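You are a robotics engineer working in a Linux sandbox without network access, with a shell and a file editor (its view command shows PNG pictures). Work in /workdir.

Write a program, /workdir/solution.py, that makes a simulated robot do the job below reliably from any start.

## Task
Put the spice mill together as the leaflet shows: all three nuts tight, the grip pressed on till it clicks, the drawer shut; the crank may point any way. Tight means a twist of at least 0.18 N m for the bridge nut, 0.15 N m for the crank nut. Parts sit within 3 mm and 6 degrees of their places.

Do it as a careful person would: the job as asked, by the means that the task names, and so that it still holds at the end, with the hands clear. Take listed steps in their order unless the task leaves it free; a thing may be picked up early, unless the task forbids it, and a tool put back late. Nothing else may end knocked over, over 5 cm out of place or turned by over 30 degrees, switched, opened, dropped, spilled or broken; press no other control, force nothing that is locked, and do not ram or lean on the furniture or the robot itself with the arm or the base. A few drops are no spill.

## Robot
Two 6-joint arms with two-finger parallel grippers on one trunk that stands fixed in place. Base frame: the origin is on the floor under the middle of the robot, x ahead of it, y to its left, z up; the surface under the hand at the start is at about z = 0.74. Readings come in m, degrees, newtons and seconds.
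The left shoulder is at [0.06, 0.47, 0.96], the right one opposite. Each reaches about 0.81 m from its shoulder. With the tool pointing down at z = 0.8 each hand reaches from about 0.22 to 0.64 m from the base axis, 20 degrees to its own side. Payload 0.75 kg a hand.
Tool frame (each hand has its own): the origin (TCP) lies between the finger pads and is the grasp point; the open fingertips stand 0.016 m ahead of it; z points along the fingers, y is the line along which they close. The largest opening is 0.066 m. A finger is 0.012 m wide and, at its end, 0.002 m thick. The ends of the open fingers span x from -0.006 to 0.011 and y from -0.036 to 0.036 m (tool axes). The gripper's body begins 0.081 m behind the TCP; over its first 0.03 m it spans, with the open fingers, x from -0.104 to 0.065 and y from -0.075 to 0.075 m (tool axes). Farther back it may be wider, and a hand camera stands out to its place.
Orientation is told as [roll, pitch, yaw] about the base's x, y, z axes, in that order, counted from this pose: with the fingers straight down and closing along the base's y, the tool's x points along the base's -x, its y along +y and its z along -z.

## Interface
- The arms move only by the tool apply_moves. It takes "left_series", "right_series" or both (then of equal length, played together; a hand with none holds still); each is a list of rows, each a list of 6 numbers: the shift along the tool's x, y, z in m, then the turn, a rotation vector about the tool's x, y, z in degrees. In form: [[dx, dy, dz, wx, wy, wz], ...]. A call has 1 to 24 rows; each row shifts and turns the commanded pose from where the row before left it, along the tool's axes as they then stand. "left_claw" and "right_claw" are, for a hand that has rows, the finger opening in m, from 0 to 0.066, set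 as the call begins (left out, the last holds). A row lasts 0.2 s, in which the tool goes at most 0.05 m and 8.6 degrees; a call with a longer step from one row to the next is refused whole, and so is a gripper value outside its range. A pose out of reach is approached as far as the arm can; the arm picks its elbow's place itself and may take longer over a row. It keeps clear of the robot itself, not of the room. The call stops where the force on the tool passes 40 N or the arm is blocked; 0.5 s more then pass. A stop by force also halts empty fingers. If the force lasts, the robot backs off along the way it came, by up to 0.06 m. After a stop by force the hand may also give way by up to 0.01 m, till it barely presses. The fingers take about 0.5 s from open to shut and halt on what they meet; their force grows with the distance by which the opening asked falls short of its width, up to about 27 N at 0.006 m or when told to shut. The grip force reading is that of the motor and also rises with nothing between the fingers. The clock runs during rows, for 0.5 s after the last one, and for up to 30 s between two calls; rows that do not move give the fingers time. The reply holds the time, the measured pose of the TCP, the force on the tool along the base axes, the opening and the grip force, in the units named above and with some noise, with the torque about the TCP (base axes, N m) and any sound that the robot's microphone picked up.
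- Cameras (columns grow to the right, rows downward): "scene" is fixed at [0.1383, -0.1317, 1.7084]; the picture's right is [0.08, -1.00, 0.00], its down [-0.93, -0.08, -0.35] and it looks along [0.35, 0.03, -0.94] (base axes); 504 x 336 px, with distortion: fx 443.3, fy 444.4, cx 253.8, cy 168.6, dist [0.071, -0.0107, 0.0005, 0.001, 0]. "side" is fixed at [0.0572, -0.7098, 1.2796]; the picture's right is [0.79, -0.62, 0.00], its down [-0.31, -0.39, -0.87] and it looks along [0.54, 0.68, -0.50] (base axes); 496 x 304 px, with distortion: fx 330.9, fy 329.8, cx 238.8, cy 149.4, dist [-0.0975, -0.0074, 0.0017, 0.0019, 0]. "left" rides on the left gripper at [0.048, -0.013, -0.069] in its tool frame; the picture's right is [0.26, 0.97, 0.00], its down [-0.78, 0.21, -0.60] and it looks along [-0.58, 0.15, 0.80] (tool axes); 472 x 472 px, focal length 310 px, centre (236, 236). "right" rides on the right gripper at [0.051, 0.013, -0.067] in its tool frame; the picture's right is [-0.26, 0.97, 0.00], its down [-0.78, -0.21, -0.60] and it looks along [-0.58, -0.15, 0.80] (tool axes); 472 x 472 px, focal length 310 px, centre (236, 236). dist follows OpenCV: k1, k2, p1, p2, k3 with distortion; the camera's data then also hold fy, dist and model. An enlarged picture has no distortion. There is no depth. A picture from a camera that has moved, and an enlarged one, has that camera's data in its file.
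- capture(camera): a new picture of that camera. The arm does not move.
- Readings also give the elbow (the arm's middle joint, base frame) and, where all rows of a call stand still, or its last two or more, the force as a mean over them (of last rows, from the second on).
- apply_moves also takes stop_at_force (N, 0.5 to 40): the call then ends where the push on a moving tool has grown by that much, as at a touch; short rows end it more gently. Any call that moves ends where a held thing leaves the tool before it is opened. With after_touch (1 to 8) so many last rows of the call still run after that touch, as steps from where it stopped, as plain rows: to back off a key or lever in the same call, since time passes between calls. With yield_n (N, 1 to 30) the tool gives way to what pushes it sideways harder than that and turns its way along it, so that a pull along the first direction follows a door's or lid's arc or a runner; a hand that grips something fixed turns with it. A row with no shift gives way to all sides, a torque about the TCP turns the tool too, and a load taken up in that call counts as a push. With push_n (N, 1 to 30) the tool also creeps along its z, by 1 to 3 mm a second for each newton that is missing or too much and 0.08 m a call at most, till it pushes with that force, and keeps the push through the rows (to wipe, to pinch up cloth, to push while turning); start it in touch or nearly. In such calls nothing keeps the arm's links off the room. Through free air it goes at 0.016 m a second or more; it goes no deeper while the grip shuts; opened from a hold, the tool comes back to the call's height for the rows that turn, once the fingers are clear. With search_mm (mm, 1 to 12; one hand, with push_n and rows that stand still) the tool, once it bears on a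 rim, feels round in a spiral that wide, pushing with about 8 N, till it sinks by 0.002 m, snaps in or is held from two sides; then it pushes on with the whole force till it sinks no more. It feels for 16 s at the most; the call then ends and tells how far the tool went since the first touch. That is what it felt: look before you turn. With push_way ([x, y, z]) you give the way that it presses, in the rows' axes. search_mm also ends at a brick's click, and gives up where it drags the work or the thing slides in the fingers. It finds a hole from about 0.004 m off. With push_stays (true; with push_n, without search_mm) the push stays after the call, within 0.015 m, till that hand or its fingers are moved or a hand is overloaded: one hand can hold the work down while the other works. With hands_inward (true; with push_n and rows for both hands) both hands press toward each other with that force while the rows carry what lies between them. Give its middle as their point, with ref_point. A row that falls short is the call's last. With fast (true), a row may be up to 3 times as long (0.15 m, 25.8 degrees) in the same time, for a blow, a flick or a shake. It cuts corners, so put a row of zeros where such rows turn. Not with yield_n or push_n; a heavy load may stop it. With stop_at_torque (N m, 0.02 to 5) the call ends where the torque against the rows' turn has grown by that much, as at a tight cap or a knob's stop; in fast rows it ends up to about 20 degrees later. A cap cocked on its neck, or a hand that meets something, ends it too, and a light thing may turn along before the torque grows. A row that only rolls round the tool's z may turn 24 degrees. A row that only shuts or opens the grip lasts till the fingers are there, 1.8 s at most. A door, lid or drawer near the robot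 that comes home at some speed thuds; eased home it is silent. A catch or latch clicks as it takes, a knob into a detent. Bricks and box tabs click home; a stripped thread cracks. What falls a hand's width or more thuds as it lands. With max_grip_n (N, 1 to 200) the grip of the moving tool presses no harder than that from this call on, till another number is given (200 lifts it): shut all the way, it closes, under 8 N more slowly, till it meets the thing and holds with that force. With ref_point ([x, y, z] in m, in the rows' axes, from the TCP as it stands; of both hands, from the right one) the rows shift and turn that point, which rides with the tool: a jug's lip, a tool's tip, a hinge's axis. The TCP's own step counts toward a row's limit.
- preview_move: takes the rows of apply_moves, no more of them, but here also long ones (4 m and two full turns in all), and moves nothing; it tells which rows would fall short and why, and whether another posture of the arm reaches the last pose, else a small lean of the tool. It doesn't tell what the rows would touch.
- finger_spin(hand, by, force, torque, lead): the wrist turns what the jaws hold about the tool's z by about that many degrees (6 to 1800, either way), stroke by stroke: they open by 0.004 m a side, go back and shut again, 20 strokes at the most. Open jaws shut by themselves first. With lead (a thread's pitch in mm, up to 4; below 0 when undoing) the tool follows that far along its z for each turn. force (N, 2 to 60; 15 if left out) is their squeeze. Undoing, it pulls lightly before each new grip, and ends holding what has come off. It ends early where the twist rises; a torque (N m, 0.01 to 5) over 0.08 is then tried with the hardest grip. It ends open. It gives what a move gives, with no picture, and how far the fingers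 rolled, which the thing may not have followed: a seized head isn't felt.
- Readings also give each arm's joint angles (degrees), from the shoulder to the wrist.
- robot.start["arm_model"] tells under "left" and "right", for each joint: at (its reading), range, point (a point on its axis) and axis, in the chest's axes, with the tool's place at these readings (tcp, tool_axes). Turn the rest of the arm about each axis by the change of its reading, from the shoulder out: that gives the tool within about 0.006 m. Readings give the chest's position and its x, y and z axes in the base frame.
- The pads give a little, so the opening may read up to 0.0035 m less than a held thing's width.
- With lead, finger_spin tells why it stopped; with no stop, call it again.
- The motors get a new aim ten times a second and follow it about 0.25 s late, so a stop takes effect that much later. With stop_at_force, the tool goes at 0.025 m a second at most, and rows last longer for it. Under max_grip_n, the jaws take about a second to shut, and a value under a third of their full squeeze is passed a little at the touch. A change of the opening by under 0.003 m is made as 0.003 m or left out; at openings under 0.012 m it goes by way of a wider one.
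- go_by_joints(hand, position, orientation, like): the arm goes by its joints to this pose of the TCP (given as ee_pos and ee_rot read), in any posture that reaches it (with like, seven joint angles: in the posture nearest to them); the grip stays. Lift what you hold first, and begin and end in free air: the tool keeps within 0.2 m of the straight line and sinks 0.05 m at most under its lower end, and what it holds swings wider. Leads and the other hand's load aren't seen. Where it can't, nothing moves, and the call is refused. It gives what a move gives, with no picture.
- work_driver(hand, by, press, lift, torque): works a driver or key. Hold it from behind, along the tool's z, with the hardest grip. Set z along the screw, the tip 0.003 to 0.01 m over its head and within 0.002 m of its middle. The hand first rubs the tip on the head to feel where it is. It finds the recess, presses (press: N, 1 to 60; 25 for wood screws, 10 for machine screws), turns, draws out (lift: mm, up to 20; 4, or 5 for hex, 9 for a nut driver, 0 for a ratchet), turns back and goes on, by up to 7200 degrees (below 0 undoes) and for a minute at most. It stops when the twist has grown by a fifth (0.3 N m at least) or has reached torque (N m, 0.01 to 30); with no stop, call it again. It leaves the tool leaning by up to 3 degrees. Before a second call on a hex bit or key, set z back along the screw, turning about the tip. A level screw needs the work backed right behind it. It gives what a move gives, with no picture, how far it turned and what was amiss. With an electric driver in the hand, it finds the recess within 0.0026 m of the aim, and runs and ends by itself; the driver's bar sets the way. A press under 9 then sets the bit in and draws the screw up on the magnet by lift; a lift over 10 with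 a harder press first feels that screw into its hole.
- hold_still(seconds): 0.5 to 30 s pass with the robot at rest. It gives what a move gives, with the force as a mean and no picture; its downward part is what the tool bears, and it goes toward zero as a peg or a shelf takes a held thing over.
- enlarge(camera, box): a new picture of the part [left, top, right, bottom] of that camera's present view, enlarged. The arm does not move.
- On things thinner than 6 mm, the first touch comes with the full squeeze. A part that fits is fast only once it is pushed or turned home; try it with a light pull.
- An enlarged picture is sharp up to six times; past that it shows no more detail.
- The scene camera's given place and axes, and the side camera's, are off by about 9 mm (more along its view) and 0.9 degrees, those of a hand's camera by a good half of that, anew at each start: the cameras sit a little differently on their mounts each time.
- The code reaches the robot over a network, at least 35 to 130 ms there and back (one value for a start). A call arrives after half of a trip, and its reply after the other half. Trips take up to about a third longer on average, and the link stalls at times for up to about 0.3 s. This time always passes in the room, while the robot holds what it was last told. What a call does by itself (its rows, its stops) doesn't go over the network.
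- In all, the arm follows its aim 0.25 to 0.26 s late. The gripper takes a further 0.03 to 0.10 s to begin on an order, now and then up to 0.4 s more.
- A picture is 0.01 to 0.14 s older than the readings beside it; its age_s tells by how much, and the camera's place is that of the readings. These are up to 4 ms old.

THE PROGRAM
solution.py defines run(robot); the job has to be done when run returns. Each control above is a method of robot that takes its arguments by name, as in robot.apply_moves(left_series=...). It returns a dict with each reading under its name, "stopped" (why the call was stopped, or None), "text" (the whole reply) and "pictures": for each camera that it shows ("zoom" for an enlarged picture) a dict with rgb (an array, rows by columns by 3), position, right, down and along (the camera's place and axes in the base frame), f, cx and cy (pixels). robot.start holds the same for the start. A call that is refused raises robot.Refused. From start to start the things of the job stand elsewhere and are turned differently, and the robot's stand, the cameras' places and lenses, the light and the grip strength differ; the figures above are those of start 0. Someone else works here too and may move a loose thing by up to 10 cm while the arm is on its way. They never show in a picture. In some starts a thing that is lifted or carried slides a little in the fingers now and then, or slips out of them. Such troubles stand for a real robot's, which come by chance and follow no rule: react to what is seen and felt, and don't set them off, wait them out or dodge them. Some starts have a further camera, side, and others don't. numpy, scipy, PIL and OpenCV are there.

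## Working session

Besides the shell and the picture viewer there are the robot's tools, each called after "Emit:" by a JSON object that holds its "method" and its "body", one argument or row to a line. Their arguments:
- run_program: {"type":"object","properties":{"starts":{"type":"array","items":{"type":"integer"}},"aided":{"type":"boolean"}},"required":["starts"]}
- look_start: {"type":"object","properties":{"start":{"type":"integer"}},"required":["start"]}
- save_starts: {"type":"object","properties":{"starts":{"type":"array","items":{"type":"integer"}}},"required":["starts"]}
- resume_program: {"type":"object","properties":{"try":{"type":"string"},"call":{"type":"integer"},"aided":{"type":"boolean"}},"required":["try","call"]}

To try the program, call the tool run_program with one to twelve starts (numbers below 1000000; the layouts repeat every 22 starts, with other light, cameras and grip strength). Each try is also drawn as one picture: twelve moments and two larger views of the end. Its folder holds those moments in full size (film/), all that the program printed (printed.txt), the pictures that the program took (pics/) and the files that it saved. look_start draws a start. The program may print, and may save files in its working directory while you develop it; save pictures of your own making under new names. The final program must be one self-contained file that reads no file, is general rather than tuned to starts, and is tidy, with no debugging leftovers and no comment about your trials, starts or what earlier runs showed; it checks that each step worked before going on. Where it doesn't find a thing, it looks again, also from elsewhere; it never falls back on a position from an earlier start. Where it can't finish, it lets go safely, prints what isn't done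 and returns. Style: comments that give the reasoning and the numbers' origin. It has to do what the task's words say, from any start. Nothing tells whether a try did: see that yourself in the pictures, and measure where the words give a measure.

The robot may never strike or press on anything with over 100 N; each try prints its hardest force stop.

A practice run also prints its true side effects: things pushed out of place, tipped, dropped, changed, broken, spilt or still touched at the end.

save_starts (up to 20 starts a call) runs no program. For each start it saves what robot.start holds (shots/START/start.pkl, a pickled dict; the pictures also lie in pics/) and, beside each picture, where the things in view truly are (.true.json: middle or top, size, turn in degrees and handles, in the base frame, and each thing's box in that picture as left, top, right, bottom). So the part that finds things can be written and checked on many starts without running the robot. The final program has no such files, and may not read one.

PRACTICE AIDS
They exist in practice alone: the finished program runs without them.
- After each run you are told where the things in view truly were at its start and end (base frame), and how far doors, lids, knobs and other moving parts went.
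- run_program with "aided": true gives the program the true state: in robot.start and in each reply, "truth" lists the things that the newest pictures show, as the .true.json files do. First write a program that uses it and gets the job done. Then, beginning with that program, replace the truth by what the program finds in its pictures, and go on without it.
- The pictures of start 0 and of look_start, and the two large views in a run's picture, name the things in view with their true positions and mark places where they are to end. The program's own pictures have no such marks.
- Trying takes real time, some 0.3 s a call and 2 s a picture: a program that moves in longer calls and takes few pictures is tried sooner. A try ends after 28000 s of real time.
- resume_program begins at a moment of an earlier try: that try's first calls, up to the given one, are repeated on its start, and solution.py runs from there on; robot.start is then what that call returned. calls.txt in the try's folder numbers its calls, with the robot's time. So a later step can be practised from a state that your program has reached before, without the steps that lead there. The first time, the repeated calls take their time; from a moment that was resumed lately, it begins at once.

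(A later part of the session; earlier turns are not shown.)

```bash
cd /workdir; ls; wc -l src/*.py
```

```text
build.py
dev
mont.py
pics
runs
shots
show.sh
solution.py
src
start0
   89 src/00_head.py
  136 src/10_shapes.py
  160 src/20_vision.py
  174 src/30_arm.py
  134 src/40_plan.py
  137 src/50_survey.py
  212 src/60_job.py
  234 src/70_handle.py
  236 src/80_steps.py
  218 src/90_job.py
 1730 total
```

```bash
cd /workdir; cat src/00_head.py src/10_shapes.py src/20_vision.py
```

```text
"""Puts the spice mill together with two ViperX arms.

Lengths are in mm and angles in degrees.  Poses are 4 x 4 matrices in the mill's frame: the origin lies on the
table under the spindle, x points to the mill's back and z up.
"""
import time
from functools import partial

import cv2
import numpy as np
from scipy.optimize import least_squares
from scipy.spatial.transform import Rotation


class Trouble(Exception):
    """A step did not work; the text says which."""


# ---------------------------------------------------------------------------------------------------------------
# Poses
# ---------------------------------------------------------------------------------------------------------------

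def pose(R=None, p=(0, 0, 0)):
    M = np.eye(4)
    M[:3, 3] = p
    if R is not None:
        M[:3, :3] = R
    return M


def shift(x=0.0, y=0.0, z=0.0):
    return pose(None, (x, y, z))


def turn(axis, angle):
    """The turn about the x (0), y (1) or z (2) axis."""
    c, s = np.cos(np.radians(angle)), np.sin(np.radians(angle))
    i, j = (axis + 1) % 3, (axis + 2) % 3
    M = np.eye(4)
    M[i, i], M[i, j], M[j, i], M[j, j] = c, -s, s, c
    return M


def inv(M):
    return pose(M[:3, :3].T, -M[:3, :3].T @ M[:3, 3])


def apply(M, points):
    return np.asarray(points) @ M[:3, :3].T + M[:3, 3]


def from_vector(v):
    """Six numbers, a shift and a rotation vector, as a pose."""
    return pose(Rotation.from_rotvec(np.radians(v[3:6])).as_matrix(), v[:3])


def to_vector(M):
    return np.r_[M[:3, 3], np.degrees(Rotation.from_matrix(M[:3, :3]).as_rotvec())]


def gap(A, B):
    """The shift and the turn that lead from pose A to pose B, along the outer axes."""
    return to_vector(pose(B[:3, :3] @ A[:3, :3].T, B[:3, 3] - A[:3, 3]))


def moved(A, v):
    """Pose A shifted, and turned about its own origin, along the outer axes."""
    return pose(from_vector(v)[:3, :3] @ A[:3, :3], A[:3, 3] + v[:3])


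def heading(v):
    return np.degrees(np.arctan2(v[1], v[0]))


def wrap(angle, period=360):
    return (angle + period / 2) % period - period / 2


def slant(M):
    """The angle between a pose's z axis and the vertical."""
    return np.degrees(np.arccos(np.clip(M[2, 2], -1, 1)))


def lean(point, azimuth, tilt):
    """The tool at a point, its fingers tilted from straight down toward an azimuth and closing level."""
    return shift(*point) @ turn(2, azimuth) @ turn(1, 180 - tilt)


norm = np.linalg.norm
# ---------------------------------------------------------------------------------------------------------------
# Shapes.  The sizes were measured by fitting these models to close pictures from several sides.
# ---------------------------------------------------------------------------------------------------------------

def circle(r, n=40, centre=(0, 0)):
    a = np.arange(n) * 2 * np.pi / n
    return np.c_[centre[0] + r * np.cos(a), centre[1] + r * np.sin(a)]


def oblong(x0, x1, y0, y1, r=0, n=4):
    """A rectangle with corners of radius r."""
    if r == 0:
        return np.array([[x1, y1], [x0, y1], [x0, y0], [x1, y0]], float)
    centres = ((x1 - r, y1 - r), (x0 + r, y1 - r), (x0 + r, y0 + r), (x1 - r, y0 + r))
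    arcs = [np.radians(90 * k + np.linspace(0, 90, n + 1)) for k in range(4)]
    return np.vstack([np.c_[x + r * np.cos(a), y + r * np.sin(a)] for (x, y), a in zip(centres, arcs)])


def star(outer, inner, n=48):
    """An outline with six lobes."""
    a = np.arange(n) * 2 * np.pi / n
    r = (outer + inner) / 2 + (outer - inner) / 2 * np.cos(6 * a)
    return np.c_[r * np.cos(a), r * np.sin(a)]


def level(outline, z):
    return np.c_[outline, np.full(len(outline), z)]


def prism(outline, z0, z1):
    middle = np.tile(outline.mean(0), (len(outline), 1))
    return np.array([level(middle, z0), level(outline, z0), level(outline, z1), level(middle, z1)])


def lathe(profile, n=40, centre=(0, 0)):
    return np.array([level(circle(r, n, centre), z) for r, z in profile])


class Shape:
    """A surface of lofts (stacks of outlines), with rims: further outlines that are seen from above."""

    def __init__(self, lofts, rims=()):
        points, quads, edges, sides = [], [], [], []
        n_points = n_quads = 0
        for loft in lofts:
            k, n, _ = loft.shape
            i = n_points + np.arange(k * n).reshape(k, n)
            j = np.roll(i, -1, 1)
            face = n_quads + np.arange((k - 1) * n).reshape(k - 1, n)
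            points.append(loft.reshape(-1, 3))
            quads.append(np.stack([i[:-1], j[:-1], j[1:], i[1:]], -1).reshape(-1, 4))
            edges += [np.stack(pair, -1).reshape(-1, 2) for pair in ((i[1:-1], j[1:-1]), (i[:-1], i[1:]))]
            sides += [np.stack(pair, -1).reshape(-1, 2)
                      for pair in ((face[:-1], face[1:]), (np.roll(face, 1, 1), face))]
            n_points += k * n
            n_quads += face.size
        quads = np.vstack(quads)
        corner = np.vstack(points)[quads]
        normal = np.cross(corner[:, 2] - corner[:, 0], corner[:, 3] - corner[:, 1])
        normal /= norm(normal, axis=1)[:, None] + 1e-12
        normals = [normal[np.vstack(sides)]]
        # A bend of over 50 degrees shows as a line even where both of its faces are seen.
        sharp = [(normals[0][:, 0] * normals[0][:, 1]).sum(1) < 0.65]
        for rim in rims:
            i = n_points + np.arange(len(rim))
            points.append(rim)
            edges.append(np.c_[i, np.roll(i, -1)])
            normals.append(np.tile([0, 0, 1.0], (len(rim), 2, 1)))
            sharp.append(np.ones(len(rim), bool))
            n_points += len(rim)
        self.points, self.edges = np.vstack(points), np.vstack(edges)
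        self.normals, self.sharp = np.vstack(normals), np.concatenate(sharp)
        self.triangles = np.vstack([quads[:, [0, 1, 2]], quads[:, [0, 2, 3]]])
        self.middle = (self.points.min(0) + self.points.max(0)) / 2
        self.radius = norm(self.points - self.middle, axis=1).max()


PORCH, TOP, STUD_Y, STUD_TIP, RECESS = 7.5, 74, 48, 130, 58     # heights on the mill, and its studs
PIN = 70        # from the crank's hub to its pin


def mill_shape():
    lofts = [prism(oblong(-48, 48, -60, 60, 6), 58, TOP), prism(oblong(-84, 56, -66, 66, 6), 0, PORCH),
             prism(oblong(-42, 42, 30, 46), PORCH, 42), prism(oblong(-42, 42, -46, -30), PORCH, 42),
             prism(oblong(-42, 42, -46, 46), 42, 58)]
    rims = [level(circle(21.5), TOP)]
    for side in (-1, 1):
        stud = (0, side * STUD_Y)
        lofts.append(prism(circle(6.1, 6, stud), TOP, TOP + 4.2))
        lofts.append(lathe([(3, TOP + 4.2), (3, STUD_TIP - 1), (2.1, STUD_TIP), (0, STUD_TIP)], 24, stud))
        rims.append(level(circle(3.5, 24, (-72, side * 56.2)), PORCH + 0.5))
    return Shape(lofts, rims)


def drawer_shape():
    """The origin is under the middle of the box; the knob is toward -x."""
    outer, inner = oblong(-30, 36, -28, 28), oblong(-30, 32, -24, 24)
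    box = np.array([level(outer * 0, 0), level(outer, 0), level(outer, 30), level(inner, 30), level(inner, 4),
                    level(inner * 0, 4)])
    knob = lathe([(4.5, 0), (4.5, 8), (8.6, 10), (8.6, 15), (5.6, 18), (0, 18)], 24)
    return Shape([box, prism(oblong(-36, -30, -29, 29), 0, 30), apply(shift(-36, 0, 15.5) @ turn(1, -90), knob)])


def finger_shapes(grow=0.0):
    """Both fingers when shut, in the tool's frame: wedges that taper to the tip."""
    g = grow
    tip = np.array([[5.6 + g, -g], [5.6 + g, 0.2 + g], [-4.8 - g, 0.2 + g], [-4.8 - g, -g]])
    root = np.array([[15.3 + g, 5 - g if g else 24.7], [15.3 + g, 24.8 + g], [-22.8 - g, 14 + g], [-22.8 - g, 5 - g]])
    loft = np.array([level(root, -35), level(tip, 16 + g), level(np.tile(tip.mean(0), (4, 1)), 16 + g)])
    return Shape([loft]), Shape([(loft * [1, -1, 1])[:, ::-1]])


HOPPER_PROFILE = [(27, 0), (26.7, 5), (24.9, 10), (26.7, 13), (28.4, 16), (30.4, 20), (31.7, 24), (33.1, 28), (34, 34)]

# A part's origin is at the foot of its axis as it stands in the mill; the spindle's is under its cone.
SHAPES = {
    'mill': mill_shape(),
    'block': Shape([prism(oblong(-35, 35, -35, 35, 6), 0, 18)]),
    'drawer': drawer_shape(),
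    'spindle': Shape([lathe([(0, -11), (3.5, -11), (3.5, 0), (13, 0), (13, 2), (6.5, 19), (5, 19), (5, 86), (3, 86),
                             (3, 104.6), (2.1, 105.5), (0, 105.5)], 32)]),
    'ring': Shape([lathe([(15, 0), (19.8, 0), (21, 1.5), (21, 26), (16.8, 26), (14, 8), (15, 0)])]),
    'hopper': Shape([lathe([(21.5, 10), (21.5, 0), *HOPPER_PROFILE, (31.4, 34), (26, 20), (21.5, 10)], 48)]),
    'bridge': Shape([prism(oblong(-60, 60, -12, 12, 11, 6), 0, 14)],
                    [level(circle(r, 24, (x, 0)), 14) for r, x in ((3.7, -STUD_Y), (5.5, 0), (3.7, STUD_Y))]),
    'nut': Shape([lathe([(0, 0), (6.5, 0), (6.5, 5.5), (12.2, 5.5), (12.9, 6.4), (12.9, 14.7), (12.2, 16), (0, 16)])],
                 [level(circle(3.85, 24), 16)]),
    'crank': Shape([prism(circle(11), 0, 11.7), prism(oblong(8, 79, -7, 7, 6.9, 6), 0, 9.7),
                    lathe([(3.5, 9.7), (3.5, 24), (2.3, 25.2), (0, 25.2)], 24, (PIN, 0))],
                   [level(circle(3.3, 24), 11.7)]),
    'cap': Shape([prism(circle(7), 0, 4), np.array([level(star(*r), z) for r, z in (
        ((0, 0), 4), ((13.07, 11.2), 4), ((13.07, 11.2), 15), ((10.06, 8.63), 18), ((0, 0), 18))])]),
    'grip': Shape([lathe([(0, 0), (8, 0), (8.5, 6), (12.5, 17), (13.5, 22), (13, 27), (10, 31), (5, 33), (0, 33)], 32)]),
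    'leaflet': Shape([prism(oblong(0, 1, -210, 210), 9, 309)]),
}
FINGERS, FINGER_MASKS = finger_shapes(), finger_shapes(0.8)
# ---------------------------------------------------------------------------------------------------------------
# Seeing: a shape's edges are drawn into a picture and its pose is moved till they lie on the picture's edges
# ---------------------------------------------------------------------------------------------------------------

BORDER = 100        # pixels around an edge map, so that a shape can slide out of the picture


def camera_pose(picture):
    u, _, vt = np.linalg.svd(np.array([picture['right'], picture['down'], picture['along']]).T)
    return pose(u @ vt, np.asarray(picture['position']) * 1e3)


class View:
    """A picture without distortion, with the camera's pose and the things (shape, pose) that block its sight."""

    def __init__(self, picture, camera, blockers=()):
        self.rgb, self.camera, self.blockers = picture['rgb'], camera, list(blockers)
        self.f, self.centre = picture['f'], np.array([picture['cx'], picture['cy']]) - 0.5
        self.image = cv2.GaussianBlur(self.rgb.astype(np.float32), (0, 0), 0.7)
        self.size = np.array(self.rgb.shape[1::-1])
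        self.maps = {}

    def pixels(self, points):
        p = apply(inv(self.camera), points)
        return self.centre + self.f * p[..., :2] / np.maximum(p[..., 2:], 1)

    def hidden(self, points, things):
        """Which points lie over 1 mm behind a face of one of the things."""
        eye = self.camera[:3, 3]
        distance = norm(points - eye, axis=1)[:, None]
        rays = ((points - eye) / distance).astype(np.float32)
        hidden = np.zeros(len(points), bool)
        for shape, M in things:
            near = norm(np.cross(rays, apply(M, shape.middle) - eye), axis=1) < shape.radius
            if near.any():
                t = (apply(M, shape.points) - eye)[shape.triangles]
                volume = (np.cross(t[:, 0], t[:, 1]) * t[:, 2]).sum(1)
                t, volume = t[volume < -1e-3], volume[volume < -1e-3, None]
                a, b, c = (rays[near] @ (np.cross(t[:, i - 2], t[:, i - 1]) / volume).T.astype(np.float32)
                           for i in range(3))
                hidden[near] |= ((a >= 0) & (b >= 0) & (c >= 0) & ((a + b + c) * (distance[near] - 1) > 1)).any(1)
        return hidden

    def outline(self, shape, M, others=(), spacing=5):
        """Points a few pixels apart on the edges that are in sight, and the edges' normals in the picture."""
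        a, b = shape.points[shape.edges[:, 0]], shape.points[shape.edges[:, 1]]
        facing = ((apply(inv(M), self.camera[:3, 3]) - a)[:, None] * shape.normals).sum(2) > 0
        keep = (facing[:, 0] != facing[:, 1]) | (shape.sharp & facing[:, 0])
        a, b = apply(M, a[keep]), apply(M, b[keep])
        keep = np.minimum(*((p - self.camera[:3, 3]) @ self.camera[:3, 2] for p in (a, b))) > 5
        a, b = a[keep], b[keep]
        along = self.pixels(b) - self.pixels(a)
        length = np.minimum(norm(along, axis=1), 1500)
        total = np.r_[0, np.cumsum(length)]
        at = np.arange(spacing / 2, total[-1], spacing)
        e = np.searchsorted(total, at, side='right') - 1
        points = a[e] + (b[e] - a[e]) * ((at - total[e]) / length[e])[:, None]
        u = self.pixels(points)
        keep = ((u > 3) & (u < self.size - 4)).all(1)
        keep[keep] = ~self.hidden(points[keep], [(shape, M), *others, *self.blockers])
        along = along[e[keep]] / norm(along[e[keep]], axis=1)[:, None]
        return points[keep], np.c_[along[:, 1], -along[:, 0]]

    def nearest_edges(self, u, normals, reach):
        """How far along each normal the likeliest edge lies, and how clear it is (0 to 1)."""
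        steps = np.arange(-reach - 2, reach + 3, dtype=np.float32)
        line = u[:, None] + steps[None, :, None] * normals[:, None]
        colour = 0
        for aside in (-1.2, 0, 1.2):
            at = (line + aside * normals[:, None, ::-1] * [-1, 1]).astype(np.float32)
            colour = colour + cv2.remap(self.image, at[..., 0], at[..., 1], cv2.INTER_LINEAR,
                                        borderMode=cv2.BORDER_REPLICATE) / 3
        change = colour[:, 2:] - colour[:, :-2]
        grey = change.mean(2, keepdims=True)
        # A change of hue counts for more than one of brightness, which shadows also make.
        strength = np.sqrt(grey[..., 0] ** 2 + 3 * ((change - grey) ** 2).sum(2))
        before, here, after = strength[:, :-2], strength[:, 1:-1], strength[:, 2:]
        peak = (here >= before) & (here > after)
        offset = steps[2:-2] + np.where(peak, 0.5 * (before - after) / np.minimum(before - 2 * here + after, -1e-6), 0)
        contrast = here / (colour[:, 2:-2].mean(2) + 20)
        clear = peak * np.clip((contrast - 0.02) / 0.12, 0, 1) * (1 + np.minimum(contrast, 1)) / 1.3
        best = np.arange(len(u)), (clear * np.exp(-0.5 * (offset / (0.6 * reach)) ** 2)).argmax(1)
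        return offset[best], np.minimum(clear[best], 1)

    def edge_maps(self, step):
        """How well an edge of each of eight directions fits at every step-th pixel; 0 on average by chance."""
        if step not in self.maps:
            small = cv2.GaussianBlur(self.image, (0, 0), 0.6 * step)[::step, ::step]
            grey = small.mean(2, keepdims=True)
            channels = np.concatenate([grey, 1.7 * (small - grey)], 2)
            gx, gy = (cv2.Sobel(channels, cv2.CV_32F, *d) / 4 / (grey + 20) for d in ((1, 0), (0, 1)))
            xx, xy, yy = (gx * gx).sum(2), (gx * gy).sum(2), (gy * gy).sum(2)
            strength, angle = np.clip((np.sqrt(xx + yy) - 0.03) / 0.15, 0, 1), 0.5 * np.arctan2(2 * xy, xx - yy)
            maps = [strength * (np.cos(angle - i * np.pi / 8) ** 8 - 0.27) / 0.73 for i in range(8)]
            self.maps[step] = np.pad(np.float32(maps), ((0, 0), (BORDER, BORDER), (BORDER, BORDER)))
        return self.maps[step]

    def slide(self, shape, M, reach, others=(), step=2):
        """Slides a shape across the picture by up to reach (mm).  Gives the best match and the pose there."""
        points, normals = self.outline(shape, M, others, 6)
        if len(points) < 8:
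            return 0.0, M
        scale = ((points - self.camera[:3, 3]) @ self.camera[:3, 2]).mean() / self.f
        r, maps = min(int(reach / scale / step) + 1, BORDER - 1), self.edge_maps(step)
        match = np.zeros((2 * r + 1, 2 * r + 1), np.float32)
        directions = np.round(np.arctan2(normals[:, 1], normals[:, 0]) / (np.pi / 8)).astype(int) % 8
        for (x, y), i in zip(np.round(self.pixels(points) / step).astype(int) + BORDER - r, directions):
            match += maps[i, y:y + 2 * r + 1, x:x + 2 * r + 1]
        y, x = np.unravel_index(match.argmax(), match.shape)
        return match.max() / len(points), shift(*(self.camera[:3, :2] @ [x - r, y - r] * step * scale)) @ M


class Fit:
    """A pose that was found; the share of the edges that were seen there, their number, and the pose's weight."""

    def __init__(self, M, score, count, weight):
        self.pose, self.score, self.count, self.weight = M, score, count, weight


def fit(sights, start, expected, sigma, frame, others=(), reaches=(10, 6, 4, 3, 2, 2)):
    """Fits one pose to sights: (view, shape, the shape's offset from that pose).

    The pose is held toward the expected one; sigma is its spread along and about the axes of frame.
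    """
    M, prior = start, np.diag(1 / np.asarray(sigma, float) ** 2)
    for reach in reaches:
        slopes, offsets, clears = [], [], []
        for view, shape, offset in sights:
            points, normals = view.outline(shape, M @ offset, others)
            if len(points):
                found, clear = view.nearest_edges(view.pixels(points), normals, reach)
                p = apply(inv(view.camera), points)
                slope = np.c_[normals, -(normals * p[:, :2]).sum(1) / p[:, 2]] * view.f / p[:, 2:]
                slope = slope @ view.camera[:3, :3].T @ frame[:3, :3]
                slopes.append(np.c_[slope, np.radians(np.cross(apply(inv(frame), points), slope))])
                offsets.append(found)
                clears.append(clear)
        if not slopes:
            return Fit(M, 0.0, 0, np.zeros((6, 6)))
        J, found, clear = np.vstack(slopes), np.concatenate(offsets), np.concatenate(clears)
        strayed = to_vector(inv(frame) @ M @ inv(expected) @ frame)
        # A wide search also takes wrong edges, so it is trusted less.
        trust = min(1.0, (3 / reach) ** 2)
        w = clear * trust
        for _ in range(8):
            weight = J.T @ (J * w[:, None])
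            step = np.linalg.solve(weight + prior, J.T @ (w * found) - prior @ strayed)
            rest = found - J @ step
            w = clear * trust / (1 + (rest / (0.25 * reach)) ** 2) ** 2
        M = frame @ from_vector(step) @ inv(frame) @ M
    return Fit(M, float((clear * (abs(rest) < 1)).mean()), len(rest), weight)


def locate(view, shape, expected, sigma, frame=None, others=(), guesses=None, reach=None, keep=2):
    """Finds a shape in one view: slides each guess into place, then fits the best of them."""
    frame = pose(None, apply(expected, shape.middle)) if frame is None else frame
    reach = 3 * max(sigma[:3]) if reach is None else reach
    slid = sorted((view.slide(shape, M, reach, others) for M in guesses or [expected]), key=lambda s: -s[0])
    fits = [fit([(view, shape, np.eye(4))], M, expected, sigma, frame, others) for _, M in slid[:keep]]
    return max(fits, key=lambda f: f.score)
```

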